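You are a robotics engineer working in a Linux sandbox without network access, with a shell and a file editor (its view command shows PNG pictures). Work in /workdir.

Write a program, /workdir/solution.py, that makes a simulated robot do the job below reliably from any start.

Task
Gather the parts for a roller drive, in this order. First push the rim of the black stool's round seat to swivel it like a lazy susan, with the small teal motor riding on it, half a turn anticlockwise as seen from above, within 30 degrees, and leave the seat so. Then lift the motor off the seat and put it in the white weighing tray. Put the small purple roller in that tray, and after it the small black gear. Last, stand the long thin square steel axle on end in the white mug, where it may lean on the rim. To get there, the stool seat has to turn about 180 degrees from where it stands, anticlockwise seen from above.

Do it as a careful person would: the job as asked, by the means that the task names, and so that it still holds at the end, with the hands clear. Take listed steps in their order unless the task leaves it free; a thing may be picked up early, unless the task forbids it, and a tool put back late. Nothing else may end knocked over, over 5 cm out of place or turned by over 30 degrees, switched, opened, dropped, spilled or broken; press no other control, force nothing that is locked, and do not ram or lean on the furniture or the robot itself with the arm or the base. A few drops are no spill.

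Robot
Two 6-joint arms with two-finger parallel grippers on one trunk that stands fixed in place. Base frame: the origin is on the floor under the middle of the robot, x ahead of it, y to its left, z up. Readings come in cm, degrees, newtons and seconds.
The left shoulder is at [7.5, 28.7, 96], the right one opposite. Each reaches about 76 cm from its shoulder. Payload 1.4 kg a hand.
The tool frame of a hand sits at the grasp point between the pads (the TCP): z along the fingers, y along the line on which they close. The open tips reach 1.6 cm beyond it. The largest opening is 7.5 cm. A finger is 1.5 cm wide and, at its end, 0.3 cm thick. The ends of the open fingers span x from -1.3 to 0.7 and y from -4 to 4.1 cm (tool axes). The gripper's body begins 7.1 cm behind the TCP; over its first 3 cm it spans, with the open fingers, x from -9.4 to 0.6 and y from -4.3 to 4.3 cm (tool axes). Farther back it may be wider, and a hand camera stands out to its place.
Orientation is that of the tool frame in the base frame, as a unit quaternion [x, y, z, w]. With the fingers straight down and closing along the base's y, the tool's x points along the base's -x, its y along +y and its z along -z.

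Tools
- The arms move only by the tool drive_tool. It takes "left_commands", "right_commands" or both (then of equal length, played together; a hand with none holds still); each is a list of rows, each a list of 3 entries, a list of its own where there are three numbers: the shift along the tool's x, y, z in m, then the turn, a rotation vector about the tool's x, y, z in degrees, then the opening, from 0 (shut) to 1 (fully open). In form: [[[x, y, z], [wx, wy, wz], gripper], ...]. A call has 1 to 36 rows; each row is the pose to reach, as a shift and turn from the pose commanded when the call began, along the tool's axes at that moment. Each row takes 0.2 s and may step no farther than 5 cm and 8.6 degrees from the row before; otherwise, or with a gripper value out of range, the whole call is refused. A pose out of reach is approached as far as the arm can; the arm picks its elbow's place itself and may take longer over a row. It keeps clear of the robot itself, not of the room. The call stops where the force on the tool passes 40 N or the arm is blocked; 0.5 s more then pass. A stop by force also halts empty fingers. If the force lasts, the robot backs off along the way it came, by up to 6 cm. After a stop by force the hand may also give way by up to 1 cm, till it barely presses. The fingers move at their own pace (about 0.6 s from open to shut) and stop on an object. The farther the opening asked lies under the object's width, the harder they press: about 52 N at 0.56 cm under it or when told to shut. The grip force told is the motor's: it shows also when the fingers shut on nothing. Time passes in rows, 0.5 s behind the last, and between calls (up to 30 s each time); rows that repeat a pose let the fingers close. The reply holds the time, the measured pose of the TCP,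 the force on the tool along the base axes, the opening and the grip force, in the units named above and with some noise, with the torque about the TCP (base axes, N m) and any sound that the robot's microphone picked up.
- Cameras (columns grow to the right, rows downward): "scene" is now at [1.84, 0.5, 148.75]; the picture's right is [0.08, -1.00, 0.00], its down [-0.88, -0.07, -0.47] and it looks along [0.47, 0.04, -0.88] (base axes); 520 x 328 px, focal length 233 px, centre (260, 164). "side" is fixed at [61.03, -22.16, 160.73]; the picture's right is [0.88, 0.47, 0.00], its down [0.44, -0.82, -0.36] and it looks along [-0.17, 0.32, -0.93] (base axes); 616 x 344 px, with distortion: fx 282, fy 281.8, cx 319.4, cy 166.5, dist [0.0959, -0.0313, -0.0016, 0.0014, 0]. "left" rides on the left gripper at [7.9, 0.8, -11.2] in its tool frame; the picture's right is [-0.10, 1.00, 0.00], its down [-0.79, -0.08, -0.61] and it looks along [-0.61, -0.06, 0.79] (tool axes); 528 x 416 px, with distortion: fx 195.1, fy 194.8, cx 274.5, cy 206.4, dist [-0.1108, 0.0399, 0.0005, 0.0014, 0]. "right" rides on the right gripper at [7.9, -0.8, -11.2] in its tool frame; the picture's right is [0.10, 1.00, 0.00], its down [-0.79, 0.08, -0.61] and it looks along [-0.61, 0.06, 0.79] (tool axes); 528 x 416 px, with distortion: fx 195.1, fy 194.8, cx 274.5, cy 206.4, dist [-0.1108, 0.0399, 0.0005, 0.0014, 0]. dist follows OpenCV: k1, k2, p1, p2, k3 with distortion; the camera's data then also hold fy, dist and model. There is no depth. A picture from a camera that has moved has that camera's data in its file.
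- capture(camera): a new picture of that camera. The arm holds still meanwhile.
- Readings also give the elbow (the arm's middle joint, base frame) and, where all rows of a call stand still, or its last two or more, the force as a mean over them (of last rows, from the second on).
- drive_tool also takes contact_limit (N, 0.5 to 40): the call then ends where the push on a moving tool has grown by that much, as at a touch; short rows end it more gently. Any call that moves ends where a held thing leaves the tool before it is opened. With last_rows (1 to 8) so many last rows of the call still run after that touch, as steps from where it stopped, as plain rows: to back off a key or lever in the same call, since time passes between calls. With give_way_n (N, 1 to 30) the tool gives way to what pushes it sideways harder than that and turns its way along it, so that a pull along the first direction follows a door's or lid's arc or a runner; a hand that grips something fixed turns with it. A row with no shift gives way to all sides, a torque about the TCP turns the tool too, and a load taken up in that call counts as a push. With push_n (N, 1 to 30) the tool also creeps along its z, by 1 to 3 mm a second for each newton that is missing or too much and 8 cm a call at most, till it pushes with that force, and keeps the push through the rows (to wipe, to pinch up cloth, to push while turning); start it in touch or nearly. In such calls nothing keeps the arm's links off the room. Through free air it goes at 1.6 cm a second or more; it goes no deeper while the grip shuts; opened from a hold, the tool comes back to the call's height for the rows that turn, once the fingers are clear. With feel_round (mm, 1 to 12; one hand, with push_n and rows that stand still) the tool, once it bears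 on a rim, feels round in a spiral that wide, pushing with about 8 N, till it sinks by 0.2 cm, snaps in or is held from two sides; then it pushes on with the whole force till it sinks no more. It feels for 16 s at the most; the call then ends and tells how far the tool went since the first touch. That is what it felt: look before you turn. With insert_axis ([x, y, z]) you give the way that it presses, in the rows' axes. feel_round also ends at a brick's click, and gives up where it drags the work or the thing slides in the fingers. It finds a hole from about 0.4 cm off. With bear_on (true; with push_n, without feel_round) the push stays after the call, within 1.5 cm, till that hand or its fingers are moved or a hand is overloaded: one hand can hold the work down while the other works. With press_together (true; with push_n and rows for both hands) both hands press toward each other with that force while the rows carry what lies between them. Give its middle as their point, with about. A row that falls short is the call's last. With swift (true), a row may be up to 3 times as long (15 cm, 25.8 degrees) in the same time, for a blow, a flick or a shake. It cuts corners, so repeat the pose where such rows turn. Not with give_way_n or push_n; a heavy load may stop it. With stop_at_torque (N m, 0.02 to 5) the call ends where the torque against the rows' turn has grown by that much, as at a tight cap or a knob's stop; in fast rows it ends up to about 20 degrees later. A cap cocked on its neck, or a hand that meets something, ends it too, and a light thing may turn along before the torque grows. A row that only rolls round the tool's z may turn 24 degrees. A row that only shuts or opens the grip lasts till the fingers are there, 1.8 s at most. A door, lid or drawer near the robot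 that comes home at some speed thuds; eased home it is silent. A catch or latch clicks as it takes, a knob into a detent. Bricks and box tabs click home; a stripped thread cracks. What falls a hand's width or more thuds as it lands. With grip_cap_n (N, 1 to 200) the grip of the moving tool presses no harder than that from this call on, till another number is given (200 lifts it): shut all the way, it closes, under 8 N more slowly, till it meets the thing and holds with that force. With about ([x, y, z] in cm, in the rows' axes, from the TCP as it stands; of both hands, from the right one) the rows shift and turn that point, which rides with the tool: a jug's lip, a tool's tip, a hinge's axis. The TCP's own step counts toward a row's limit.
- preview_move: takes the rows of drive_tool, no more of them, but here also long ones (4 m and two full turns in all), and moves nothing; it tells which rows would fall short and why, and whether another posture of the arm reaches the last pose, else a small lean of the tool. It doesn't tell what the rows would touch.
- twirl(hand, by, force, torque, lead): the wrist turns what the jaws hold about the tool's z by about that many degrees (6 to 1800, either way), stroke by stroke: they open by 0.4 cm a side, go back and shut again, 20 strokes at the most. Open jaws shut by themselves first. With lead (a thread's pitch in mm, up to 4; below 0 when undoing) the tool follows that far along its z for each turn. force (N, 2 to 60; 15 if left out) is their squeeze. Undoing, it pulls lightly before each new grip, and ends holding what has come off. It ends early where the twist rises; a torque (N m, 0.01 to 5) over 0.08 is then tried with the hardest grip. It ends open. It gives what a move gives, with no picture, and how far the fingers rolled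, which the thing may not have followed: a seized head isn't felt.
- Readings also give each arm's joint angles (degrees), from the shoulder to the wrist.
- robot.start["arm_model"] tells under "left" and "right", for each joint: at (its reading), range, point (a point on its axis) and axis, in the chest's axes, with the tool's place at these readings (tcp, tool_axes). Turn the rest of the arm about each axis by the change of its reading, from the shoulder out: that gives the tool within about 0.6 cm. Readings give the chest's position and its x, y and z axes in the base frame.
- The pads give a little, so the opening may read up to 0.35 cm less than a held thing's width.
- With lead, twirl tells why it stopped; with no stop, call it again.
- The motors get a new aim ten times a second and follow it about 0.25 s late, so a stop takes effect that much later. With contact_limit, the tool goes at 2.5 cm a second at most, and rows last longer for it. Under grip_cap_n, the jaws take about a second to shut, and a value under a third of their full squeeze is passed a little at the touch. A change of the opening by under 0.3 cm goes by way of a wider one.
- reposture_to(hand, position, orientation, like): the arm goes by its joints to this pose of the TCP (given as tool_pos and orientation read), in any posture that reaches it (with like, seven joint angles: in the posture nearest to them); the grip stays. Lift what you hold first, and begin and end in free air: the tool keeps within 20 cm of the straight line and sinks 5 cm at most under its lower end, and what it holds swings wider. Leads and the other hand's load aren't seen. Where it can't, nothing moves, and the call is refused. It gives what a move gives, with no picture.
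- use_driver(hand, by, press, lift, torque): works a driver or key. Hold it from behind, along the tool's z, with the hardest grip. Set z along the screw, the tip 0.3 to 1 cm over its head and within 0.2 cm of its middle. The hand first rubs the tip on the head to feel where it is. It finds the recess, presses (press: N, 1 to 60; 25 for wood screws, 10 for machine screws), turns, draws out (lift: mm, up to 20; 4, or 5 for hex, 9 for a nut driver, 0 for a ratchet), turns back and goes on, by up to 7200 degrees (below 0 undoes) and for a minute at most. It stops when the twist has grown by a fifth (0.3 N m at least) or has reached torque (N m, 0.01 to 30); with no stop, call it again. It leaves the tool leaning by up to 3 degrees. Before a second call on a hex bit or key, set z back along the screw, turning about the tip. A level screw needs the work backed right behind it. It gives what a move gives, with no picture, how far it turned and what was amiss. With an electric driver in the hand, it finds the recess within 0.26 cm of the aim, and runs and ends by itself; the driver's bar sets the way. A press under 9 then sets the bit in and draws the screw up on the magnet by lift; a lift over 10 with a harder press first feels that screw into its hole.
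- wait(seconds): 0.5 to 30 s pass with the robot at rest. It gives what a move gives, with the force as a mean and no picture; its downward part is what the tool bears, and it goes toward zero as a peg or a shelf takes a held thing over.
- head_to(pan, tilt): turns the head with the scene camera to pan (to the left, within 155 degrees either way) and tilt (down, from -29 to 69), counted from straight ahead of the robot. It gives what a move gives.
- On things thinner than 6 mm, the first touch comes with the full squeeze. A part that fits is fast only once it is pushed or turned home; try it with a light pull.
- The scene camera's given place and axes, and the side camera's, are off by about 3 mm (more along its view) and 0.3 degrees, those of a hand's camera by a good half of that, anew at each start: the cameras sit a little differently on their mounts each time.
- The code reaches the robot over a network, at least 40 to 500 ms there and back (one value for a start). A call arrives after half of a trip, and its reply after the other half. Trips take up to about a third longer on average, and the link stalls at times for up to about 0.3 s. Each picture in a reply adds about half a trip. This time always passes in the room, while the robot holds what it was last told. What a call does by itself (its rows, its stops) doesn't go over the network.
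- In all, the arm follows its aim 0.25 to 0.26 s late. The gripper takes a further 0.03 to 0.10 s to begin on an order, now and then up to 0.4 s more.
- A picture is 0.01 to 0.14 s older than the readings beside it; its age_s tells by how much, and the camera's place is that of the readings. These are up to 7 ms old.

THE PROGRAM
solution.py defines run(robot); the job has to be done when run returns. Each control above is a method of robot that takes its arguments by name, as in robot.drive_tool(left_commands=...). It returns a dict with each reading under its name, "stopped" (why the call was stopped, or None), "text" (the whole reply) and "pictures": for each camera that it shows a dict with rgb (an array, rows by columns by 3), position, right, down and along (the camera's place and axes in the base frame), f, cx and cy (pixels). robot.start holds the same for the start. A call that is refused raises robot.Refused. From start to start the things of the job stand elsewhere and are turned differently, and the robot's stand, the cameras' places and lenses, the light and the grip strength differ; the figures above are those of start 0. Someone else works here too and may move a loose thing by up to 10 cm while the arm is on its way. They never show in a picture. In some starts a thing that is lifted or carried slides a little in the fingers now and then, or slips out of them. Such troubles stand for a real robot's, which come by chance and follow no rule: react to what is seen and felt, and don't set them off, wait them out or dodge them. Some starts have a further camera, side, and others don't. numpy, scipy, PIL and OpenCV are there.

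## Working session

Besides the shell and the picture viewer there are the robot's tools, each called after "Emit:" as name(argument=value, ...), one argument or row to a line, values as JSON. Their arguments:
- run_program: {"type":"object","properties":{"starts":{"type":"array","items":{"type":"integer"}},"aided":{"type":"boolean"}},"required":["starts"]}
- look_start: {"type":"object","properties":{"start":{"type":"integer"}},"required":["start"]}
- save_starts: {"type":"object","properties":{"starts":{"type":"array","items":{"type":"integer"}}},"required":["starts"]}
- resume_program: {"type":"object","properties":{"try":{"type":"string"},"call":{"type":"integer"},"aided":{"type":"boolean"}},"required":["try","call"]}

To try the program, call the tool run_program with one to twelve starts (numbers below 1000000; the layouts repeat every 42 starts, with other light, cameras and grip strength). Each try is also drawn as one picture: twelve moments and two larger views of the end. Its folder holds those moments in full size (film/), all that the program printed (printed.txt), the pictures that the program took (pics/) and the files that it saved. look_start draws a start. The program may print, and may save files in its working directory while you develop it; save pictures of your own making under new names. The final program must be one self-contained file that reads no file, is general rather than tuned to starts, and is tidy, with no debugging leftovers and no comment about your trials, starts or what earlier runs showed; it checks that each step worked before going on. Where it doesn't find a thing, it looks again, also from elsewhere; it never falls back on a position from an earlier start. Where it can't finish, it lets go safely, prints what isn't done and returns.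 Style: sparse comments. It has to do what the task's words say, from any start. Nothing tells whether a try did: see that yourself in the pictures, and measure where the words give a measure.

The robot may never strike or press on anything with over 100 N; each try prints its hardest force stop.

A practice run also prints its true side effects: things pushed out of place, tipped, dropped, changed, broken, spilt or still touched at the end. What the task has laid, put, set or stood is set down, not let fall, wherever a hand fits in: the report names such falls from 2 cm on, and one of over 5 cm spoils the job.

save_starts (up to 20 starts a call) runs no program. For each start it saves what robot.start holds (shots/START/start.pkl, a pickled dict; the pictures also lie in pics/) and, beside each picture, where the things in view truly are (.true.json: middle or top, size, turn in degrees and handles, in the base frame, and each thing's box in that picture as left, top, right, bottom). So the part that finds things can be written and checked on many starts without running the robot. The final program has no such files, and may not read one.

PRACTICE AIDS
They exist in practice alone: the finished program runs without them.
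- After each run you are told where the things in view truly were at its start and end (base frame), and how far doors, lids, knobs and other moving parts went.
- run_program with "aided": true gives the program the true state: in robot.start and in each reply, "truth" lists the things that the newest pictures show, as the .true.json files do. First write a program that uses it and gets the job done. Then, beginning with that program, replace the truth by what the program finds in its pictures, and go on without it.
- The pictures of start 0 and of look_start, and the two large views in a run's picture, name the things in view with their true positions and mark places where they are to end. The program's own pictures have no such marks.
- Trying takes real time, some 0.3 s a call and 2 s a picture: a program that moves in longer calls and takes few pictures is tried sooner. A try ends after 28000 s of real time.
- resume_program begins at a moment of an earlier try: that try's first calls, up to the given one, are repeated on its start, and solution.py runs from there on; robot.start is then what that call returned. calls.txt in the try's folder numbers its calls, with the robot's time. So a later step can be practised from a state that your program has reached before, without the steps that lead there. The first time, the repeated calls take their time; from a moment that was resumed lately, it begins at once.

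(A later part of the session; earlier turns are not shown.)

```bash
cd /workdir && cat src/d_arm.py src/e_room.py
```

```text
class Setback(Exception):
    """A step did not work."""


class Unseen(Setback):
    """A thing was looked for from everywhere in vain."""


class Arm:
    """One arm: its commanded pose, the error of its readings (shift and skew) and what it holds."""

    def __init__(self, robot, hand, readings):
        self.robot, self.hand, self.readings = robot, hand, readings
        self.shift, self.skew, self.droop = np.zeros(3), np.eye(3), np.zeros(3)
        self.aim = self.read_pose()
        self.grip = self.width
        self.held = self.held_at = self.held_axes = None

    def read_pose(self):
        return (np.array(self.readings[self.hand + "_tool_pos"], float),
                Rotation.from_quat(self.readings[self.hand + "_orientation"]).as_matrix())

    @property
    def pos(self):
        return self.read_pose()[0] + self.shift

    @property
    def axes(self):
        return self.skew @ self.read_pose()[1]

    @property
    def width(self):
        return float(self.readings[self.hand + "_gripper_width"])

    @property
    def joints(self):
        yaw, shoulder, _, elbow, pitch, swing, roll = self.readings[self.hand + "_joint angles"]
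        s = SIDE[self.hand]
        return np.clip([-s * yaw, shoulder, elbow, pitch, s * (swing - 90), -s * roll], JOINT_LOW - [0, 0, 7, 0, 0, 0], JOINT_HIGH)

    @property
    def borne(self):
        return self.readings[self.hand + "_contact_force"][2] > 12

    @property
    def load(self):
        if self.held is None:
            return None
        body = BODY[self.held]
        return np.c_[self.held_at + body[:, :3] @ self.held_axes.T, body[:, 3]]

    def trust_readings(self):
        self.shift, self.skew = np.zeros(3), np.eye(3)

    def solve(self, p, axes):
        q, slack = solve_joints(self.hand, p - self.shift, self.skew.T @ axes)
        if self.shift.any():
            slack = np.minimum(slack, solve_joints(self.hand, p, axes)[1])
        return q, slack

    def nearest_joints(self, p, axes):
        return np.clip(self.solve(p, axes)[0], JOINT_LOW, JOINT_HIGH)

    def spheres(self, q=None):
        centres, radii = arm_spheres(self.hand, self.joints if q is None else q, max(self.width, self.grip), self.load)
        return centres + self.shift, radii

    def mask(self, view, spare):
        """Marks what the arm and a part in its hand hide in a view."""
        load = self.load if self.held in PARTS else None
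        centres, radii = arm_spheres(self.hand, self.joints, self.width, load, (self.pos, self.axes))
        view.hide(centres, radii + spare)
        for part in [slice(FINGERS // 2), slice(FINGERS // 2, FINGERS)] + ([] if load is None else [slice(-len(load), None)]):
            view.hide(centres[part], radii[part] + spare, as_one=True)

    def holds(self, name):
        return -0.9 < self.width - GRIP_WIDTH[name] < 0.6 and self.width > 0.15

    def drive(self, points, axes):
        """Runs through the poses, one a row."""
        for first in range(0, len(points), 24):
            p, r = points[first:first + 24], axes[first:first + 24]
            p0, r0 = self.aim
            opening = float(np.clip(self.grip / FULL_OPEN, 0, 1))
            rows = [[shift.tolist(), spin.tolist(), opening] for shift, spin in zip((p - p0) @ r0 / 100, rotvec(r0.T @ r))]
            reply = self.robot.drive_tool(**{self.hand + "_commands": rows})
            self.readings.update(reply)
            self.aim = p[-1], r[-1]
            if reply["stopped"]:
                self.aim = self.read_pose()
            if self.held and not self.holds(self.held):
                lost, self.held = self.held, None
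                raise Setback(f"the {lost} slipped out of the {self.hand} hand")
            if reply["stopped"]:
                raise Setback(reply["stopped"])

    def follow(self, path, pace=1.0):
        """Follows joint waypoints, easing in and out."""
        q = np.vstack([np.linspace(a, b, 40) for a, b in zip(path, path[1:])])
        p, r = tool_pose(self.hand, q)
        fade = np.linspace(1, 0, len(q))[:, None]
        effort = np.r_[0, np.cumsum(np.maximum(norm(np.diff(p, axis=0)) / 3.2, np.abs(np.diff(q, axis=0)).max(1) / 6))]
        fade = 1 - effort[:, None] / effort[-1] if effort[-1] > 0.01 else fade
        self.droop = np.zeros(3)
        self.run_through(p + fade * (self.aim[0] - p[0]), r @ turn(fade * rotvec(r[0].T @ self.aim[1])), 3.2 * pace, effort)

    def run_through(self, p, r, step, effort=0.0):
        rows = np.maximum(norm(np.diff(p, axis=0)) / step, norm(rotvec(r[:-1].transpose(0, 2, 1) @ r[1:])) / 6)
        done = np.r_[0, np.cumsum(np.maximum(rows, np.diff(effort + np.zeros(len(p)))) + 1e-9)]
        count = int(done[-1]) + 3
        speed = np.minimum(np.minimum(np.arange(count), np.arange(count)[::-1]) + 1, 3)
        at = np.interp(np.cumsum(speed) / speed.sum() * done[-1], done, np.arange(len(p)))
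        i = np.minimum(at.astype(int), len(p) - 2)
        part = (at - i)[:, None]
        self.drive(p[i] + part * (p[i + 1] - p[i]), r[i] @ turn(part * rotvec(r[i].transpose(0, 2, 1) @ r[i + 1])))

    def line(self, p, axes=None, step=1.5):
        """Goes straight to a pose, allowing for the droop found last."""
        p0, r0 = self.aim
        t = np.linspace(0, 1, 30)[:, None]
        if p[2] > self.pos[2] + 1.2:
            self.droop[2] = max(self.droop[2], 0.5)
        p1, r1 = tool_pose(self.hand, self.nearest_joints(p + self.droop, self.skew @ r0 if axes is None else axes))
        self.run_through(p0 + t * (p1 - p0), r0 @ turn(t * rotvec(r0.T @ r1)), step)

    def settle(self, p, axes=None, within=0.2, step=1.5):
        """Goes straight to a pose and corrects till the readings agree with it."""
        self.line(p, axes, step)
        for _ in range(4):
            miss = p - self.pos
            if norm(miss) < within or (self.borne and miss[2] < 0):
                break
            self.droop = np.clip(self.droop + miss, -1.8, 1.8)
            self.line(p, axes, step)

    def lower(self, p, beyond=3.4):
        """Sinks to p and past it till something bears the hand. Gives the height above p reached."""
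        for depth in np.arange(0.2, beyond + 0.1, 0.8):
            before = self.pos[2]
            self.line(p - depth * UP, step=0.5)
            print(f"    lower {depth:.1f} at {self.pos - p} moved {before - self.pos[2]:.2f} droop {self.droop} F {self.readings[self.hand + '_contact_force']}")  # DEBUG
            lag = self.pos[2] - p[2] + depth - self.droop[2]
            if self.borne or (before - self.pos[2] < 0.3 and lag > 1.4):
                break
        return self.pos[2] - p[2]

    def set_grip(self, width):
        self.grip = width
        self.drive(np.array([self.aim[0]] * 3), np.array([self.aim[1]] * 3))

    def release(self, width):
        self.held = None
        self.set_grip(width)


PAD = np.array([-0.2, 0.0, 1.0])
STUB = 4.5
HEAD = np.array([2.6, 0.0, 149.5])
CAMERA, GAZE = np.array([7.9, 0.0, -11.2]), unit([-0.2, 0.0, 1.0])
UNFIT = 30.0


def other(hand):
    return "right" if hand == "left" else "left"


def joint_cost(slack):
    return 0.02 * hinge(8 - hinge(slack)) ** 2 + np.where(slack < 1, 100 + 5 * hinge(-slack), 0)


def gap_cost(gap, wanted):
    return 4 * hinge(1 - gap / wanted) ** 2 + 40 * hinge(-gap)


def rod_axes(angle):
    """Axes, in the tool frame, of an axle whose free end points that far from the tool's x towards its z."""
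    return rot(1, -np.asarray(angle, float))


class Room:
    """What is known of the room, and the arms' ways through it."""

    def __init__(self, robot):
        self.robot = robot
        self.readings = dict(robot.start)
        self.arms = {hand: Arm(robot, hand, self.readings) for hand in SIDE}
        self.things = {}
        self.seat = self.edge = self.bench_yaw = self.clutter = self.standing_axle = None

    def bench(self):
        middle = heading(self.bench_yaw) * (self.edge + 50) + UP * (BENCH_Z - BENCH_THICK / 2)
        return box(middle, [100, 400, BENCH_THICK], self.bench_yaw)

    def furniture(self):
        if self.seat is None:
            return TRUNK
        return TRUNK + [self.bench(), cylinder(self.seat, SEAT_RADIUS, SEAT_Z - 6, SEAT_Z)]

    def loose(self, *but):
        solids = [thing.distance for name, thing in self.things.items() if name not in but]
        return solids + [solid for solid in (self.clutter, self.standing_axle) if solid]

    def room(self, hand, *but):
        return self.furniture() + self.loose(*but) + [balls(*self.arms[other(hand)].spheres())]

    def pose_cost(self, hand, p, axes, width, load=None, but=(), wanted=2.0, near=0.8):
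        """Cost of poses in which fingers and load may touch the furniture and come near loose things."""
        q, slack = self.arms[hand].solve(p, axes)
        cost = joint_cost(slack)
        ok = slack >= 1
        centres, radii = arm_spheres(hand, q[ok], width, load, (p[ok], axes[ok]))
        arm = slice(FINGERS, len(radii) - (0 if load is None else len(load)))
        tall = gaps([self.things[name].distance for name in TALL if name in self.things], centres, radii).min(1)
        low = gaps(self.loose(*but, *TALL), centres, radii)
        body = np.minimum(low[:, arm], gaps(self.furniture(), centres[:, arm], radii[arm]))
        cost[ok] += np.minimum(gap_cost(body.min(1), wanted) + gap_cost(low.min(1), near) + 2 * gap_cost(tall, 3.0), 90)
        return cost

    def travel(self, hand, q):
        arm, solids = self.arms[hand], self.room(hand)

        def clearance(joints):
            return gaps(solids, *arm.spheres(joints)).min(-1)

        path = plan_path(arm.joints, q, clearance, 4.0) or plan_path(arm.joints, q, clearance, 1.5)
        if path is None:
            raise Setback(f"no free way for the {hand} arm")
        arm.follow(path, 0.8 if arm.held else 1.0)

    def go(self, hand, p, axes):
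        self.travel(hand, self.arms[hand].nearest_joints(p, axes))

    def park(self, hand):
        arm = self.arms[hand]
        q = np.array([45.0 * SIDE[hand], -10, 95, 80, 0, 0])
        if np.abs(arm.joints - q).max() > 8:
            self.travel(hand, q)
        arm.trust_readings()

    def back_off(self):
        for hand, arm in self.arms.items():
            solids = self.room(hand)
            if gaps(solids, *arm.spheres()).min() < 1.5:
                ways = arm.pos + np.array([-4 * arm.axes[:, 2], 4 * UP, 3 * (UP - arm.axes[:, 2])])
                room = gaps(solids, *arm.spheres(arm.nearest_joints(ways, arm.axes))).min(1)
                arm.line(ways[np.argmax(room)], step=1.0)

    def holder(self):
        return next((hand for hand, arm in self.arms.items() if arm.held), None)

    def in_tray(self, name):
        if name not in self.things or "tray" not in self.things:
            return False
        return bool((np.abs(self.things["tray"].local(self.things[name].pos)) < TRAY / 2 + [0, 0, 4]).all())

    def step_aside(self, hand, target):
        """Takes the arm out of the head's view of the target; what it holds stays over the bench."""
        arm = self.arms[hand]
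        if not arm.held:
            return self.park(hand)
        solids, now, tilt = self.room(hand), arm.joints, arm.axes[2]

        def cost(*q):
            q = np.stack(q, -1)
            p, axes = tool_pose(hand, q)
            total = gap_cost(gaps(solids, *arm.spheres(q)).min(1), 5.0) + norm(q - now) / 60 + 2 * norm(axes[:, 2] - tilt)
            total += sum(4 * self.hides(hand, q, target, radius) for radius in (6, 10, 14, 18))
            return total + 0.5 * hinge(self.edge + 5 - p @ heading(self.bench_yaw)) + 0.1 * np.abs(p[:, 2] - BENCH_Z)

        self.travel(hand, search(cost, np.maximum(now - 70, JOINT_LOW + 8), np.minimum(now + 70, JOINT_HIGH - 8))[0])

    def face(self, hand, target, distance, wanted, like=None, keep_off=()):
        """Brings the hand's camera to look at the target, as nearly as it can along the wanted direction and in a posture like a given one."""
        arm, solids = self.arms[hand], [*keep_off, *self.room(hand)]
        screens = [self.bench(), solids[-1]] + [thing.distance for thing in self.things.values() if norm((thing.pos - target)[:2]) > 6]
        if not arm.held:
            arm.grip = max(arm.grip, 5.0)

        def pose(yaw, tilt, spin, far):
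            axes = hand_axes(yaw, tilt) @ rot(2, spin)
            return target - axes @ CAMERA - (far * (axes @ GAZE).T).T, axes

        def cost(yaw, tilt, spin, far):
            p, axes = pose(yaw, tilt, spin, far)
            q, slack = arm.solve(p, axes)
            total = joint_cost(slack) + 12 * (1 - axes @ GAZE @ unit(wanted)) + ((far - distance) / 8) ** 2
            total += (hinge(SURE_ELBOW - q[:, 2]) / 8) ** 2 + (0 if like is None else norm(q - like) / 25)
            ok = slack >= 1
            sight = target - np.linspace(7, distance, 8)[:, None] * (axes[ok] @ GAZE)[:, None]
            total[ok] += np.minimum(3 * gap_cost(gaps(solids, *arm.spheres(q[ok])).min(1), 7.0)
                                    + gap_cost(gaps(screens, sight, 0).min(1), 5.0), 90)
            return total

        best, least = search(cost, [-180, -40, -180, distance - 3], [180, 95, 180, distance + 20])
        print("  face", hand, best, round(least, 1))  # DEBUG
        if least > UNFIT:
            raise Setback(f"the {hand} hand cannot get a view")
        self.go(hand, *pose(*best))
        arm.trust_readings()

    def hides(self, hand, q, target, radius):
        """Whether the arm at these joints is between the head and a ball round the target."""
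        centres, radii = self.arms[hand].spheres(q)
        way = target - HEAD
        along = np.clip((centres - HEAD) @ way / (way @ way), 0, 1)
        return (norm(centres - HEAD - along[..., None] * way) < radii + along * radius).any(-1)
```

```bash
cd /workdir && cat src/f_eyes.py src/g_job.py
```

```text
CLOSE_MATCH = {"motor": 0.5, "roller": 0.68, "gear": 0.7, "axle": 0.55, "tray": 0.38, "mug": 0.45}


class Eyes(Room):
    """Finds things from the head, and from close by measures how far a hand is off its readings."""

    def __init__(self, robot):
        super().__init__(robot)
        self.close_match = dict(CLOSE_MATCH)

    def snap(self, camera):
        view = View(self.robot.capture(camera=camera)["pictures"][camera])
        if camera in self.arms:
            arm = self.arms[camera]
            view = view.but(pos=arm.pos + arm.skew @ (view.pos - arm.read_pose()[0]), axes=arm.skew @ view.axes)
        else:
            view = view.without(grid([5, 16.2], np.linspace(-41.5, 41.5, 9), 89.3).reshape(-1, 3))
        for hand, arm in self.arms.items():
            arm.mask(view, 0.2 if hand == camera else 1.0)
        return view

    def turn_head(self, pan):
        self.readings.update(self.robot.head_to(pan=float(pan), tilt=52))

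    def survey(self):
        for hand in SIDE:
            self.park(hand)
        for pan in (self.readings["head pan, tilt"][0], 0, -45, 45):
            self.turn_head(pan)
            seat = spot_seat(self.snap("scene"))
            if seat is not None:
                self.turn_head(bearing(seat))
                view = self.snap("scene")
                seat = spot_seat(view)
            bench = seat is not None and spot_bench(view, seat)
            if bench:
                break
        else:
            raise Setback("the stool at the bench is not in sight")
        self.seat, (self.bench_yaw, self.edge) = seat, bench
        self.clutter = Clutter(view, self.on_bench(np.array([2, -90, 0])), self.bench_yaw)
        for name in SPOTTERS:
            self.spot(view, name)
        for name in ("tray", "mug", "motor"):
            if name not in self.things:
                self.find(name)
        return True

    def on_bench(self, local):
        """Points counted from the bench's edge before the seat."""
        axes = rot(2, self.bench_yaw)
        return (local + [self.edge, self.seat @ axes[:, 1], BENCH_Z]) @ axes.T

    def spot(self, view, name, everywhere=True):
        """Looks for a thing near its last place and then on the rest of bench and seat, and notes where it is."""
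        last, z = self.things.get(name), HEIGHT[name] / 2
        bench = self.on_bench(grid(np.arange(0.5, 44, 0.6), np.arange(-45, 45, 0.6), z).reshape(-1, 3))
        seat = disc(at_height(self.seat, SEAT_Z + z), SEAT_RADIUS - 0.5, 0.6)
        if name in PARTS and "tray" in self.things:
            bench = bench[(np.abs(self.things["tray"].local(bench)) > TRAY / 2 + 1).any(1)]
        regions = [seat, bench] if name == "motor" else [bench]
        nearby = [spots[norm(spots - last.pos) < (23 if name == "axle" else 12)] for spots in regions] if last else []
        for spots in nearby + regions * everywhere:
            spots = spots[view.shows(spots)] if len(spots) else spots
            thing = len(spots) and SPOTTERS[name](view, spots)
            if thing:
                break
        else:
            return False
        if last and name == "tray":
            thing.yaw = last.yaw + wrap(thing.yaw - last.yaw, 180)
            for part in filter(self.in_tray, PARTS):
                self.things[part] = self.things[part].swung(last.pos, thing.yaw - last.yaw, thing.pos - last.pos)
        self.things[name] = thing
        self.clutter.leave_out(view, thing)
        return True

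    def outlooks(self, target):
        """Views of a place: from the head, from the head turned and with both arms away, and from the free hands."""
        for hand, arm in self.arms.items():
            if self.hides(hand, arm.joints, target, 7 if target[2] < BENCH_Z else 20):
                self.step_aside(hand, target)
        view = self.snap("scene")
        for name, thing in list(self.things.items()):
            if name != "motor" and (name == "tray" or not self.in_tray(name)) and view.shows(thing.corners()).all():
                self.spot(view, name, everywhere=False)
        yield view
        for hand in SIDE:
            self.step_aside(hand, target)
        for aside in (12, 0):
            self.turn_head(bearing(self.seat) + aside)
            yield self.snap("scene")
        for hand in sorted(SIDE, key=lambda h: norm(target - BASE[h])):
            if not self.arms[hand].held:
                self.step_aside(other(hand), target)
                self.face(hand, target, 35, -UP)
                yield self.snap(hand)

    def find(self, name):
        target = self.things[name].pos if name in self.things else self.on_bench(np.array([15, 0, 0]))
        if not any(self.spot(view, name) for view in self.outlooks(target)):
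            raise Unseen(f"the {name} is not in sight")
        return self.things[name]

    def register(self, hand, name, leeway=1.0):
        """Corrects the hand's readings by where its camera shows a thing. Gives the corrected view, if the thing is there."""
        arm, thing, view = self.arms[hand], self.things[name], self.snap(hand)
        score, shift, skew = match_close(view, OUTLINES[name], thing.pos, rot(2, thing.yaw), arm.pos,
                                         leeway * np.array([1.6, 1.6, 0.35 if name == "axle" else 1.0]), 4 * leeway * (name in OBLONGS))
        print(f"  close {name} {hand} {score:.2f} shift {shift} skew {rotvec(skew).round(1)}")  # DEBUG
        if score < self.close_match[name] or norm(shift) > 5 * leeway:
            return None
        view = view.but(pos=arm.pos + shift + skew @ (view.pos - arm.pos), axes=skew @ view.axes)
        arm.shift, arm.skew = arm.shift + shift, skew @ arm.skew
        return view

    def look_close(self, hand, name, leeway=1.0):
        view, expected = self.register(hand, name, leeway), self.things[name]
        if view is None:
            self.back_off()
            if norm(self.find(name).pos - expected.pos) < 1.5:
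                self.close_match[name] *= 0.8
            raise Setback(f"the {name} did not show where it was expected")
        return view

    def look_into_tray(self, name):
        """Whether a part lies in the tray; notes where it and the earlier ones lie."""
        tray = self.things["tray"]
        for hand in sorted(SIDE, key=lambda h: norm(tray.pos - BASE[h]) + 0.3 * norm(tray.pos - self.arms[h].pos)):
            self.park(other(hand))
            self.face(hand, tray.pos, 24, -UP)
            view, seen = self.look_close(hand, "tray"), {}
            for part in PARTS[:PARTS.index(name) + 1]:
                thing = spot_in_tray(view, tray, part, seen.values())
                if thing:
                    seen[part] = thing
            self.things.update(seen)
            if name in seen:
                return True
        return False

    def look_at_foot(self, hand, before):
        """The free end of the axle held over the mug and its way down, as the other hand and the head see them."""
        arm, mug = self.arms[hand], self.things["mug"]
        views = self.look_close(other(hand), "mug", 0.4), self.snap("scene")
        if self.spot(views[1], "mug", everywhere=False) and norm(self.things["mug"].pos - mug.pos) > 1.2:
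            raise Setback("the mug has moved")
        self.things["mug"] = mug
        middle, down = arm.pos + arm.axes @ arm.held_at, arm.axes @ arm.held_axes[:, 0]
        scores, foot, down = match_hanging([view.news(old) for view, old in zip(views, before)],
                                           middle + AXLE_LENGTH / 2 * down, middle - (AXLE_LENGTH / 2 - STUB) * down)
        print("  foot", np.array(scores), foot - mug.pos, down)  # DEBUG
        if scores[0] < 0.22:
            raise Setback("the axle does not show over the mug")
        return foot, down


class Job(Eyes):
    def __init__(self, robot):
        super().__init__(robot)
        self.turned, self.press = 0.0, 1.9

    # The seat

    def rim_pose(self, angle, radius, twist):
        p = at_height(self.seat, SEAT_Z - 1.5) + heading(angle) * radius
        return p, rot(2, angle + 180) @ rot(1, -32) @ hand_axes(twist)

    def plan_stroke(self, sweep):
        """Hand, twist of the hand and the rim angles from and to which a fingertip can push."""
        angles = np.arange(40.0, 320, 2.5)[::int(np.sign(sweep))]
        options = []
        for hand in SIDE:
            for twist in (0, -15, 15, -30, 30):
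                room = np.full(len(angles), 9.0)
                for radius in (SEAT_RADIUS + 0.5, SEAT_RADIUS + 5):
                    q, slack = solve_joints(hand, *self.rim_pose(angles, radius, twist))
                    gap = gaps(TRUNK + [self.bench()] + self.loose("motor"), *arm_spheres(hand, q, 0)).min(1)
                    room = np.minimum(room, np.minimum(gap, slack * 0.6))
                q, _ = solve_joints(hand, *self.rim_pose(angles, SEAT_RADIUS + 1.5, twist))
                clear = gaps([self.things["motor"].distance], *arm_spheres(hand, q, 0)).min(1) > 2
                for i in np.flatnonzero(clear):
                    for j in range(i + 2, min(i + int(round(abs(sweep) / 2.5)) + 1, len(angles))):
                        least = room[i:j + 1].min()
                        if least > 2.2:
                            options.append((j - i + 2 * min(least, 4.5) - abs(twist) / 10, hand, twist, angles[i], angles[j]))
        if not options:
            raise Setback("the seat's rim is out of reach")
        return max(options)[1:]

    def stroke(self, sweep, press):
        """Presses the shut fingertips on the rim and carries it round. Gives the angle swept."""
        hand, twist, first, last = self.plan_stroke(sweep)
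        arm = self.arms[hand]
        self.park(other(hand))
        arm.grip = 0
        self.go(hand, *self.rim_pose(first, SEAT_RADIUS + 5, twist))
        arm.settle(*self.rim_pose(first, SEAT_RADIUS + 4, twist), within=0.5)
        for radius in SEAT_RADIUS + np.array([0.6, -0.3, -1.2]):
            arm.line(*self.rim_pose(first, radius, twist), step=0.6)
            touch = norm((arm.pos - self.seat)[:2])
            if touch > radius + 1.2:
                break
        arm.line(*self.rim_pose(first, touch - press, twist), step=0.6)
        began = bearing(arm.pos - self.seat)
        p, axes = self.rim_pose(np.linspace(first, last, 60), touch - press, twist)
        f0 = self.readings[hand + '_contact_force']  # DEBUG
        try:
            arm.run_through(p + arm.droop, axes, 0.9)
        except Setback:
            pass
        ended = bearing(arm.pos - self.seat)
        print(f"  {hand} tw {twist} {first}..{last} touch {touch:.1f} end {norm((arm.pos - self.seat)[:2]):.1f} z {arm.pos[2]:.1f} droop {arm.droop} F {f0} {self.readings[hand + '_contact_force']} rot {rotvec(arm.axes @ arm.aim[1].T)}")  # DEBUG
        arm.line(*self.rim_pose(ended, SEAT_RADIUS + 5, twist), step=1.0)
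        return wrap(ended - began)

    def turn_seat(self):
        """One stroke. True once the seat has made its half turn."""
        missing = 180 - self.turned
        if abs(missing) < 9:
            return True
        before = self.things["motor"]
        swept = self.stroke(missing / np.ceil(abs(missing) / 62) + 6 * np.sign(missing), self.press)
        after = self.find("motor")
        moved = swept / 2 + wrap(after.yaw - before.yaw - swept / 2, 180)
        print(f"stroke {swept:.0f} turned {moved:.0f}")  # DEBUG
        self.turned += moved
        if abs(moved) < 0.5 * abs(swept):
            self.press = min(self.press + 0.5, 3.2)

    # Picking up

    def grasp_plan(self, hand, thing, rod_cost=None):
        """Cost, TCP and tool axes of the best grasp."""
        name = thing.name
        opening = self.opening(name)

        def pose(yaw, tilt, lean, along):
            if name in ("motor", "axle"):
                yaw = thing.yaw + np.where(yaw > 0, 180, 0)
            else:
                yaw = yaw + bearing(thing.pos - BASE[hand])
            axes = hand_axes(yaw, tilt, lean)
            if name == "axle":
                along = along + np.sign(along) * (AXLE_LENGTH / 2 - 6.5)
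            p = thing.pos + np.multiply.outer(along, heading(thing.yaw)) - axes @ PAD
            tips = np.minimum(axes[..., 2, :] @ [0.6, 0, 1.6], axes[..., 2, :] @ [-1.2, 0, 1.6])
            touch = thing.pos[2] - HEIGHT[name] / 2 - tips + np.abs(axes[..., 2, 1]) * opening / 2
            return at_height(p, np.maximum(p[..., 2], touch + 0.9) if name == "motor" else touch), axes

        def cost(yaw, tilt, lean, along):
            p, axes = pose(yaw, tilt, lean, along)
            total = self.pose_cost(hand, p, axes, opening, but=(name,), wanted=3.0, near=1.0)
            total += self.pose_cost(hand, p - 4.5 * axes[..., 2] + UP, axes, opening, but=(name,), wanted=3.0, near=1.5)
            total += joint_cost(solve_joints(hand, p + 0.8 * unit(p - BASE[hand]) + 1.0 * UP, axes)[1]) / 10
            total += (lean / (12 if name == "motor" else 5)) ** 2 + (hinge(-tilt) / 12) ** 2
            if name == "axle":
                free = -np.sign(along)[:, None] * heading(thing.yaw)
                angle = np.degrees(np.arctan2((free * axes[..., 2]).sum(1), (free * axes[..., 0]).sum(1)))
                return total + (tilt / 25) ** 2 + 0.3 * np.abs(np.abs(along) - 1.5) + np.minimum(rod_cost(angle), 12)
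            return total + ((tilt - 30) / 20) ** 2 + (along / 0.6) ** 2

        reach = {"motor": 1.2, "axle": 2.5}.get(name, 0.0)
        best, least = search(cost, [-180, -30, -35, -reach], [180, 55, 35, reach], count=400)
        return (least, *pose(*best))

    @staticmethod
    def opening(name):
        return {"motor": 7.0, "roller": 5.0, "gear": 6.4, "axle": 2.8}[name]

    def pick(self, hand, name, rod_cost=None):
        arm, thing = self.arms[hand], self.things[name]
        self.park(other(hand))
        arm.trust_readings()
        arm.grip = self.opening(name)
        cost, p, axes = self.grasp_plan(hand, thing, rod_cost)
        print(f"pick {name} {hand} cost {cost:.1f} z {axes[:, 2]} y {axes[:, 1]}")  # DEBUG
        if cost > UNFIT:
            raise Setback(f"the {hand} hand cannot get at the {name}")
        hover = p - 4.5 * axes[:, 2] + UP
        self.go(hand, hover, axes)
        self.look_close(hand, name)
        arm.settle(p - 2.5 * axes[:, 2] + 0.6 * UP, axes)
        if name == "motor":
            arm.settle(p, axes, within=0.3, step=0.8)
        else:
            arm.settle(p + 1.0 * UP, axes, step=0.8)
            arm.lower(p)
        arm.set_grip(0)
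        self.note(hand, "gripped " + name)  # DEBUG
        if not arm.holds(name):
            arm.set_grip(self.opening(name))
            raise Setback(f"the fingers missed the {name}")
        arm.held = name
        arm.held_at = (thing.pos - (arm.pos if name == "motor" else at_height(arm.pos, p[2]))) @ arm.axes * [1, 0, 1]
        ahead = unit(arm.axes.T @ heading(thing.yaw if name in ("motor", "axle") else bearing(axes[:, 1]) + 90) * [1, 0, 1])
        if name == "axle":
            ahead *= np.sign(ahead @ arm.held_at)
< truncated lines 299-326 >
...s

        def cost(u, v, fall, pitch, swing, roll, *spots):
            p, axes = pose(u, v, fall, pitch, swing, roll)
            total = self.pose_cost(hand, p, axes, arm.width + 0.5, load, wanted=1.0, near=0.5)
            total += joint_cost(arm.solve(at_height(p, np.maximum(p[:, 2], tray.pos[2] + 5)), axes)[1]) / 20
            body = p[:, None] + load[:, :3] @ axes.transpose(0, 2, 1)
            spare = (TRAY[:2] / 2 - TRAY_WALL - np.abs(tray.local(body)[..., :2])).min(-1)
            for thing in inside:
                spare = np.minimum(spare, thing.distance(at_height(body, thing.pos[2])) + 0.2)
            total += gap_cost((spare - load[:, 3]).min(1), 0.6)
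            drop = body[..., 2].mean(1) - (tray.pos[2] - TRAY[2] / 2 + TRAY_FLOOR + HEIGHT[name] / 2)
            tipped = np.degrees(np.arccos(np.clip(np.abs(axes[:, 2] @ arm.held_axes[:, 2]), 0, 1)))
            total += fall + 0.5 * drop + 1.5 * hinge(drop - 1.3) ** 2 + (tipped / 25) ** 2 + (hinge(tipped - 30) / 8) ** 2
            taken = [(tray.local(body), load[:, 3])]
            for part, su, sv in zip(later, spots[::2], spots[1::2]):
                spot = np.stack([su, sv, 0 * su], -1)
                spare = (TRAY[:2] / 2 - TRAY_WALL - np.abs(spot[:, :2])).min(1)
                for centres, radii in taken:
                    spare = np.minimum(spare, (norm((centres - spot[:, None])[..., :2]) - radii).min(1))
                for thing in inside:
                    spare = np.minimum(spare, thing.distance(at_height(tray.place(spot), thing.pos[2])))
                guess = self.fall_guess(hand, spot)
                total += 3 * hinge(GRIP_WIDTH[part] / 2 + 1.0 - spare) ** 2 + guess + hinge(guess - 1.3) ** 2
                taken.append((spot[:, None], GRIP_WIDTH[part] / 2))
            return total

        high = np.array([5, 3.5, 4.2, 90, 40, 110] + [5, 3.5] * len(later))
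        low = -high
        low[2:4] = 0, 10
        if like is not None:
            leeway = np.array([1.5, 1.5, 5, 6, 6, 8] + [2, 2] * len(later))
            low, high = np.maximum(low, like - leeway), np.minimum(high, like + leeway)
        best, least = search(cost, low, high, count=1200 if like is None else 500, rounds=12)
        print(f"tray plan {name} cost {least:.1f} {best} q {arm.solve(*pose(*best[:6]))[0].round()}")  # DEBUG
        if least > 100:
            raise Setback("the tray is out of reach")
        return (best, *pose(*best[:6]))

    def in_tray(self, name):
        thing = self.things.get(name)
        return thing is not None and bool((np.abs(self.things["tray"].local(thing.pos)) < TRAY / 2 + [0, 0, 2]).all())

    def put_in_tray(self, hand):
        arm = self.arms[hand]
        name = arm.held
        arm.trust_readings()
        way, p, axes = self.tray_plan(hand)
        lookout = self.things["tray"].pos + 1.5 * UP - axes @ (CAMERA + 21 * GAZE)
        lookout[2] = max(lookout[2], p[2] - way[2] + TRAY[2] + 3)
        lookouts = lookout - np.arange(12)[:, None] * heading(bearing(lookout - BASE[hand]))
        self.go(hand, lookouts[np.argmax(arm.solve(lookouts, axes)[0][:, 2] > SURE_ELBOW)], axes)
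        self.look_close(hand, "tray")
        way, p, axes = self.tray_plan(hand, way)
        fall = way[2]
        above = p + (TRAY[2] + 1.0 - fall) * UP
        arm.line(above + 2 * UP, axes)
        arm.settle(above, axes)
        arm.settle(p + 1.0 * UP, axes, step=0.7, within=0.3)
        if fall < 0.5:
            arm.lower(p, beyond=1.0)
        else:
            arm.settle(p, axes, step=0.5, within=0.3)
        print("lowered to", arm.pos - p)  # DEBUG
        self.let_go(hand)
        arm.settle(above, axes, step=0.7, within=0.8)
        arm.line(above + 2 * UP - 2.5 * axes[:, 2], axes)
        self.note(hand, "released " + name)  # DEBUG

    def let_go(self, hand):
        arm = self.arms[hand]
        name = arm.held
        self.note(hand, "down " + name)  # DEBUG
        self.things[name] = Thing(name, arm.pos + arm.axes @ arm.held_at, bearing(arm.axes @ arm.held_axes[:, 0]))
        arm.release(arm.width + 0.8)

    def put_on_bench(self, hand):
        """Leaves the held part on a free spot of the bench, for the other hand."""
        arm, taker = self.arms[hand], other(hand)
        name, load = arm.held, arm.load
        arm.trust_readings()
        level = arm.held_axes.T if (arm.held_axes.T)[2, 2] < 0 else rot(0, 180) @ arm.held_axes.T
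        across = rot(2, self.bench_yaw)

        def pose(depth, side, yaw):
            spot = np.stack([self.edge + depth, side, 0 * side + BENCH_Z + HEIGHT[name] / 2], -1) @ across.T
            axes = rot(2, yaw) @ level
            return spot, spot - axes @ arm.held_at, axes

        def cost(depth, side, yaw):
            spot, p, axes = pose(depth, side, yaw)
            total = self.pose_cost(hand, p, axes, self.opening(name), load, wanted=3.0, near=2.0)
            total += joint_cost(solve_joints(hand, p + 3 * UP, axes)[1]) / 10
            toward = bearing(spot - BASE[taker])
            if name == "motor":
                toward = toward + wrap(yaw - toward, 180)
            total += np.minimum.reduce([self.pose_cost(taker, spot + heading(toward), hand_axes(toward, tilt), self.opening(name), wanted=3.0, near=2.0)
                                        + tilt / 20 for tilt in (20, 30, 40)])
            return total + hinge(6 - depth) ** 2 / 2

        best, least = search(cost, [3.5, -45, -180], [20, 45, 180])
        print("relay", best, least)  # DEBUG
        if least > UNFIT:
            raise Setback(f"no free spot to pass the {name} on")
        _, p, axes = pose(*best)
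        self.go(hand, p + 3 * UP - axes[:, 2], axes)
        arm.settle(p + 1.2 * UP, axes, within=0.4)
        arm.lower(p)
        self.let_go(hand)
        arm.grip = self.opening(name)
        arm.line(p - 5 * axes[:, 2] + UP, axes, step=1.0)

    def gather(self, name):
        """One move that brings a part nearer to the tray. True once it lies there."""
        hand = self.holder()
        if hand is None:
            self.find(name)
            if self.in_tray(name):
                return True
        reach = {h: norm((self.things["tray"].pos - BASE[h])[:2]) for h in SIDE}
        put = {h: hinge(reach[h] - 64) ** 2 / 6 + 100 * (reach[h] > max(76, min(reach.values()))) for h in SIDE}
        onward = {h: min(put[h], put[other(h)] + 10) for h in SIDE}
        if hand is None:
            self.pick(min(SIDE, key=lambda h: self.grasp_plan(h, self.things[name])[0] + onward[h]), name)
        elif onward[hand] < put[hand]:
            self.put_on_bench(hand)
        else:
            self.put_in_tray(hand)

    # The axle

    def standing_pose(self, held_at, held_axes, yaw, lean_x, lean_y):
        """TCP and tool axes that put the axle's free end on the mug's floor."""
        axes = rot(0, lean_x) @ rot(1, lean_y) @ rot(2, yaw) @ rot(1, 90) @ np.swapaxes(held_axes, -1, -2)
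        down = (axes @ held_axes)[..., 0]
        foot = self.things["mug"].pos + (MUG_FLOOR - HEIGHT["mug"] / 2) * UP + 4 * down * [1, 1, 0]
        return foot - AXLE_LENGTH / 2 * down - (axes @ held_at[..., None])[..., 0], axes, down

    def standing_cost(self, hand, held_at, held_axes, yaw, lean_x, lean_y):
        p, axes, down = self.standing_pose(held_at, held_axes, yaw, lean_x, lean_y)
        total = self.pose_cost(hand, p, axes, 2.5, but=("axle",), wanted=2.5, near=1.5)
        q, slack = solve_joints(hand, p - 11.5 * down, axes)
        total += joint_cost(slack) + (hinge(SURE_ELBOW - q[:, 2]) / 8) ** 2
        total += joint_cost(solve_joints(hand, p - 11.5 * down + 2 * unit(p - BASE[hand]), axes)[1]) / 20
        return total + (lean_x ** 2 + lean_y ** 2) / 50

    def rod_costs(self, hand):
        """The cost of standing the axle in the mug, as a function of its angle in that hand."""
        angles = np.arange(-20.0, 201, 10)
        angle, yaw, lean_x, lean_y = combos(angles, np.arange(0, 360, 10), [-8, 0, 8], [-8, 0, 8])
        held_axes = rod_axes(angle)
        held_at = held_axes[..., 0] * (AXLE_LENGTH / 2 - STUB)
        costs = self.standing_cost(hand, held_at, held_axes, yaw, lean_x, lean_y).reshape(len(angles), -1).min(1)
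        return lambda a: np.interp(wrap(a - 90) + 90, angles, costs, left=200, right=200)

    def standing_plan(self, hand):
        arm = self.arms[hand]
        best, least = search(lambda *x: self.standing_cost(hand, arm.held_at, arm.held_axes, *x), [-180, -15, -15], [180, 15, 15])
        return (least, *self.standing_pose(arm.held_at, arm.held_axes, *best))

    def handover_plan(self, hand, rod_cost):
        """Poses of the giving and the taking hand, and the axle's angle in the latter."""
        giver, taker = self.arms[hand], other(hand)
        meet = giver.held_at + giver.held_axes[:, 0] * (AXLE_LENGTH / 2 - STUB)
        solids = self.furniture() + self.loose()
        floor = rod_cost(np.arange(-20.0, 200, 5)).min()

        def poses(x, y, z, yaw, slope, spin, quarter, angle):
            point = np.stack([x, y, z], -1)
            rod = rot(2, yaw) @ rot(1, slope) @ rot(0, spin)
            gives = rod @ giver.held_axes.T
            takes = rod @ rot(0, 90 * np.round(quarter)) @ rot(2, 180) @ np.swapaxes(rod_axes(angle), -1, -2)
            return point - gives @ meet, gives, point, takes

        def cost(*x):
            p, gives, point, takes = poses(*x)
            q_give, slack = solve_joints(hand, p, gives)
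            total = joint_cost(slack - 3) + joint_cost(solve_joints(hand, p - 5 * gives[..., 2], gives)[1])
            q_take, slack = solve_joints(taker, point, takes)
            total += joint_cost(slack - 6) + joint_cost(solve_joints(taker, point - 6 * takes[..., 2], takes)[1])
            total += joint_cost(solve_joints(taker, point + 2 * unit(point - BASE[taker]), takes)[1])
            ok = total < 100
            a, ra = arm_spheres(hand, q_give[ok], 2.0)
            b, rb = arm_spheres(taker, q_take[ok], 5.5)
            square = (a ** 2).sum(-1)[:, :, None] + (b ** 2).sum(-1)[:, None] - 2 * a @ b.transpose(0, 2, 1)
            between = (np.sqrt(hinge(square)) - ra[:, None] - rb).min((1, 2))
            around = np.minimum(gaps(solids, a, ra).min(1), gaps(solids, b, rb).min(1))
            total[ok] += np.minimum(2 * gap_cost(between, 6.0) + 2 * gap_cost(around, 7.0), 90)
            middle = p + gives @ giver.held_at
            total += 0.15 * hinge(self.edge + 6 - middle @ heading(self.bench_yaw)) + 0.08 * (middle[:, 2] - BENCH_Z)
            return total + (np.minimum(rod_cost(x[-1]) - floor, 60) if floor < UNFIT else 0) + ((x[-1] - 15) / 20) ** 2

        best, least = search(cost, [25, -30, 78, -180, -70, -180, -0.49, -10], [62, 30, 115, 180, 70, 180, 3.49, 40],
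                             count=2500, rounds=14)
        print("handover", best.round(), least)  # DEBUG
        if least > UNFIT:
            raise Setback("no room to pass the axle from hand to hand")
        return (*poses(*best), best[-1])

    def hand_over(self, hand):
        giver, taker = self.arms[hand], self.arms[other(hand)]
        p, gives, point, takes, angle = self.handover_plan(hand, self.rod_costs(taker.hand))
        self.park(taker.hand)
        self.go(hand, p, gives)
        giver.settle(p, gives, within=0.3)
        taker.grip = 5.5
        self.go(taker.hand, point - 6 * takes[:, 2], takes)
        taker.settle(point - 4 * takes[:, 2], takes, within=0.3)
        self.look_at_offer(taker.hand)
        taker.settle(point, takes, within=0.3, step=0.8)
        self.note(taker.hand, "around axle")  # DEBUG
        taker.set_grip(0)
        self.note(taker.hand, "both hold")  # DEBUG
        if not taker.holds("axle"):
            taker.set_grip(5.5)
            raise Setback("the fingers missed the axle")
        taker.held, taker.held_axes = "axle", rod_axes(angle)
        taker.held_at = taker.held_axes[:, 0] * (AXLE_LENGTH / 2 - STUB)
        giver.release(3.0)
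        giver.line(p - 5 * gives[:, 2], gives, step=1.0)
        self.note(taker.hand, "taken")  # DEBUG
        self.park(hand)

    def put_in_mug(self, hand):
        arm, watcher, mug = self.arms[hand], other(hand), self.things["mug"]
        arm.trust_readings()
        cost, p, axes, down = self.standing_plan(hand)
        print("standing", cost, solve_joints(hand, p, axes)[0].round(), down)  # DEBUG
        across = heading(bearing(mug.pos - HEAD) + 70 * SIDE[hand])
        self.go(hand, p - 14 * down - 6 * unit((mug.pos - BASE[hand]) * [1, 1, 0]), axes)
        self.face(watcher, mug.pos + 10 * UP, 30, across - 0.5 * UP)
        self.look_close(watcher, "mug")
        before = self.snap("scene"), self.snap(watcher)
        arm.settle(p - 12 * down, axes, within=0.4)
        p = p + self.look_at_foot(hand, before)
        arm.settle(p - 11 * down, axes, within=0.3)
        self.look_at_foot(hand, before)
        arm.settle(p - 2.5 * down, axes, step=0.8, within=0.6)
        print("lowered", arm.lower(p, beyond=4.1))  # DEBUG
        self.look_at_foot(hand, before)
        self.note(hand, "standing")  # DEBUG
        for width in (1.5, 3.0, 5.0, FULL_OPEN):
            arm.release(width)
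        arm.line(arm.pos - 9 * unit(axes[:, 2] * [1, 1, 0]) + 2 * UP, axes, step=0.6)
        self.note(hand, "left standing")  # DEBUG
        self.snap(watcher)
        self.things["axle"] = Thing("bottle", mug.pos + 5 * UP)
        self.park(hand)
        self.snap(watcher)
        self.stood = True

    def stand_axle(self):
        """One move that brings the axle nearer to the mug. True once it stands there."""
        hand = self.holder()
        if self.stood:
            return True
        if hand is None:
            axle = self.find("axle")
            rod_cost = {h: self.rod_costs(h) for h in SIDE}
            hand = min(SIDE, key=lambda h: self.grasp_plan(h, axle, rod_cost[h])[0])
            self.pick(hand, "axle", rod_cost[hand])
        elif self.standing_plan(hand)[0] < 12:
            self.put_in_mug(hand)
        else:
            self.hand_over(hand)

    # The whole job

    def persist(self, move):
        """Repeats a move till it reports its goal reached."""
        setbacks, stuck = 0, False
        for _ in range(30):
            try:
                if stuck:
                    stuck = False
                    self.back_off()
                if move():
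                    return True
            except (Setback, self.robot.Refused) as why:
                print("Setback:", why)
                setbacks, stuck = setbacks + 1, True
                if setbacks > 7:
                    break
        return False

    def work(self):
        for hand in SIDE:
            self.park(hand)
        self.survey()
        self.persist(self.turn_seat)
        for name in PARTS:
            self.persist(lambda: self.gather(name))
        self.persist(self.stand_axle)
        for hand in SIDE:
            self.park(hand)
        self.snap("scene")
```

```bash
cd /workdir && cat src/x_aided.py ed.py lv.py pv.py
```

```text
import pickle,time,traceback
NAMES={'motor':'spare motor','roller':'roller','gear':'small spur gear','axle':'square axle','tray':'weighing tray','mug':'mug','bottle':'water bottle'}
class Spy:
    def __init__(s,robot): s.r=robot; s.start=robot.start; s.Refused=robot.Refused; s.T={}; s.log=[]; s.last={}; s.tag=''; s.take(robot.start); s.n=0
    def take(s,r):
        for t in r.get('truth') or []: s.T[t['name']]=t
        s.last.update({k:v for k,v in r.items() if k not in('pictures','truth','text','arm_model')})
    def __getattr__(s,n):
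        def f(**k):
            r=getattr(s.r,n)(**k); s.take(r); s.n+=1
            if r.get('stopped'): print('  STOP',s.n,r['stopped'])
            if n=='capture': s.log.append(dict(n=s.n,tag=s.tag,cam=k['camera'],pic=r['pictures'][k['camera']],T=dict(s.T),fresh=[t['name'] for t in r.get('truth') or []],r=dict(s.last)))
            return r
        return f
class Aided(Job):
    def true(s,n):
        t=s.robot.T[NAMES[n]]; p=np.array(t['centre']); yaw=t['yaw']+90*(n=='motor')
        return Thing(n,p-1.9*heading(yaw)*(n=='mug'),yaw)
    def cap(s,c,tag): s.robot.tag=tag; s.robot.capture(camera=c)
    def survey(s):
        s.seat=np.array(s.robot.T['stool seat']['centre'])
        s.robot.head_to(pan=float(bearing(s.seat)),tilt=52); s.cap('scene','survey')
        s.bench_yaw=s.robot.T['square axle']['yaw']; s.edge=s.seat@heading(s.bench_yaw)+4.5
        A=rot(2,s.bench_yaw); c=at_height(s.seat,0)
        for n in NAMES: s.things[n]=s.true(n) if n!='bottle' else Thing(n,c+A@[12,35,84.8])
        a,b=box(c+A@[31.7,-12.8,76.5],[19,11.9,5],s.bench_yaw+10),box(c+A@[24,30,76.5],[7,10,5],s.bench_yaw+20)
        s.clutter=lambda p:np.minimum(a(p),b(p))
    def find(s,n):
        for h in SIDE:
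            if s.hides(h,s.arms[h].joints,s.true(n).pos,7) or n!='motor' or s.true(n).pos[2]>60: s.step_aside(h,s.true(n).pos)
        s.cap('scene','find '+n)
        for m in ('tray','mug','axle')+PARTS:
            if any(a.held==m for a in s.arms.values()): continue
            t=s.true(m)
            if m in s.things and m!=n and norm(t.pos-s.things[m].pos)>1: print('MOVED',m,t.pos-s.things[m].pos,t.yaw-s.things[m].yaw)
            s.things[m]=t
        print('found',n,s.robot.T[NAMES[n]]['centre'],s.robot.T[NAMES[n]]['tilt'],'t',s.readings['time_s'],'call',s.robot.n)
        if n=='gear' and s.in_tray(n):
            for h in SIDE:
                s.face(h,s.things['tray'].pos,22,-UP); s.cap(h,'into tray'); s.park(h)
        return s.things[n]
    def snap(s,c): s.cap(c,'snap')
    def look_close(s,h,n):
        s.cap(h,'close '+n); t=s.true(n); s.robot.log[-1]['guess']=(s.things[n].pos,s.things[n].yaw)
        if norm(t.pos-s.things[n].pos)>1:
            print('MOVED',n,t.pos-s.things[n].pos,t.yaw-s.things[n].yaw); s.find(n); raise Setback('moved')
    def note(s,h,tag):
        s.cap(h,tag); a=s.arms[h]; n=tag.split()[-1]; n=n if n in NAMES else 'axle'
        t=s.robot.T[NAMES[n]]
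        print(' ',tag,'w',a.width,'obj',t['centre'],'tilt',t['tilt'],'in tool',(t['centre']-a.pos)@a.axes,'call',s.robot.n)
    def rod(s,h):
        a=s.arms[h]; s.robot.log[-1]['rod']=(a.pos+a.axes@a.held_at,a.axes@a.held_axes,a.pos)
    def look_at_offer(s,h):
        s.cap(h,'offer'); s.rod(other(h))
    def look_at_foot(s,h,before):
        s.cap('scene','foot'); s.rod(h); s.cap(other(h),'foot'); s.rod(h); a=s.arms[h]
        c=np.array(s.robot.T['square axle']['centre']); foot=c+unit(c-a.pos-a.axes@(a.held_at-5.5*a.held_axes[:,0]))*10
        d=(s.true('mug').pos-foot)*[1,1,0]; print('foot off',d); return d*0.5
def run(robot):
    np.set_printoptions(precision=2,suppress=True,linewidth=200)
    import contextlib
    spy=Spy(robot); t=time.process_time()
    with open('out.txt','w') as f, contextlib.redirect_stdout(f):
        try: Aided(spy).work()
        except Exception: traceback.print_exc(file=f)
        print('cpu',time.process_time()-t)
    pickle.dump(spy.log,open('log.pkl','wb'))
class F:
    def __init__(s,p): s.p='/workdir/src/'+p; s.s=open(s.p).read()
    def __enter__(s): return s
    def __exit__(s,t,*a):
        if t is None: open(s.p,'w').write(s.s)
    def rep(s,a,b):
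        assert a in s.s,a; s.s=s.s.replace(a,b)
    def cut(s,a,b,new):
        i=s.s.index(a); j=s.s.index(b,i) if b else len(s.s); s.s=s.s[:i]+new+s.s[j:]
import pickle,sys,cv2,numpy as np
from mont import mont
def LL(run): return pickle.load(open(f'runs/{run}/log.pkl','rb'))
if __name__=='__main__':
    L=LL(sys.argv[1]); cols=int(sys.argv[2]); sc=float(sys.argv[3]); idx=[int(a) for a in sys.argv[4:]]
    mont([L[i]['pic']['rgb'][:,:,::-1].copy() for i in idx],'v/m.png',cols,sc,[f"{i} {L[i]['cam']} {L[i]['tag']}" for i in idx])
import pickle,glob,time,sys,os
exec(''.join(open('/workdir/src/'+f).read() for f in('a_geom.py','b_world.py','c_view.py','c_look.py','c_spot.py')))
from lv import LL
from mont import mont
np.set_printoptions(precision=2,suppress=True,linewidth=200)
NAMES={'motor':'spare motor','roller':'roller','gear':'small spur gear','axle':'square axle','tray':'weighing tray','mug':'mug','seat':'stool seat'}
RUNS=['007_start0','007_start12','007_start14']+[f'008_start{s}' for s in (1,2,5,10,13,20,23,25,34,35,37,39)]
def true(l,n):
    t=l['T'][NAMES[n]]; p=np.array(t['centre']); yaw=t.get('yaw',0)+90*(n=='motor')
    return Thing(n,p-1.9*heading(yaw)*(n=='mug'),yaw)
def draw(view,o,pos,axes,half=None,size=260,gain=1):
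    c=view.project(pos); half=half or int(1.5*o.radius*view.focal[0]/norm(pos-view.pos))+4; k=size/2/half
    im=cv2.warpAffine(np.clip(view.rgb[:,:,::-1]*gain*(.75+.25*view.open[...,None]),0,255).astype('u1'),np.array([[k,0,size/2-k*c.real],[0,k,size/2-k*c.imag]]),(size,size),flags=cv2.INTER_CUBIC)
    eye=(view.pos-pos)@axes
    for (P,S,A,B),_ in o.groups:
        v=(((eye-P)*A).sum(1)>0)!=(((eye-P)*B).sum(1)>0)
        for u in (view.project(pos+P[v]@axes.T)-c)*k: cv2.circle(im,(int(round(size/2+u.real)),int(round(size/2+u.imag))),1,(0,0,255),-1)
    return im
exec(open('/workdir/src/d_arm.py').read())
def armof(l,h): return Arm(None,h,l['r'])
def seen(T,axes,tcp,shift,skew): return tcp+skew.T@(T-tcp-shift),skew.T@axes
def viewof(l,held=None):
    v=View(l['pic'])
    for h in SIDE:
        a=armof(l,h)
        if held and h==l['cam']:
            t=true(l,held); a.held=held; a.held_at=np.array([-.2,0,.9]); a.held_axes=rot(1,-30)
        a.mask(v,.2 if h==l['cam'] else 1.0)
    return v
PLATE=np.transpose(combos([-9.6,15.6],[-41,41],[89.3]))
def headview(l):
    v=viewof(l); v.hide(np.transpose(combos(np.linspace(5,15.6,3),np.linspace(-41,41,9),[89.3])),np.full(27,.8),True); return v
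def benchspots(l,n,step=.6):
    seat=true(l,'seat').pos; by=-45. if seat[1]<-15 else 0.
    return at_height(seat+grid(np.arange(5,48,step),np.arange(-45,45,step)).reshape(-1,3)@rot(2,by).T,74+HEIGHT[n]/2)
```

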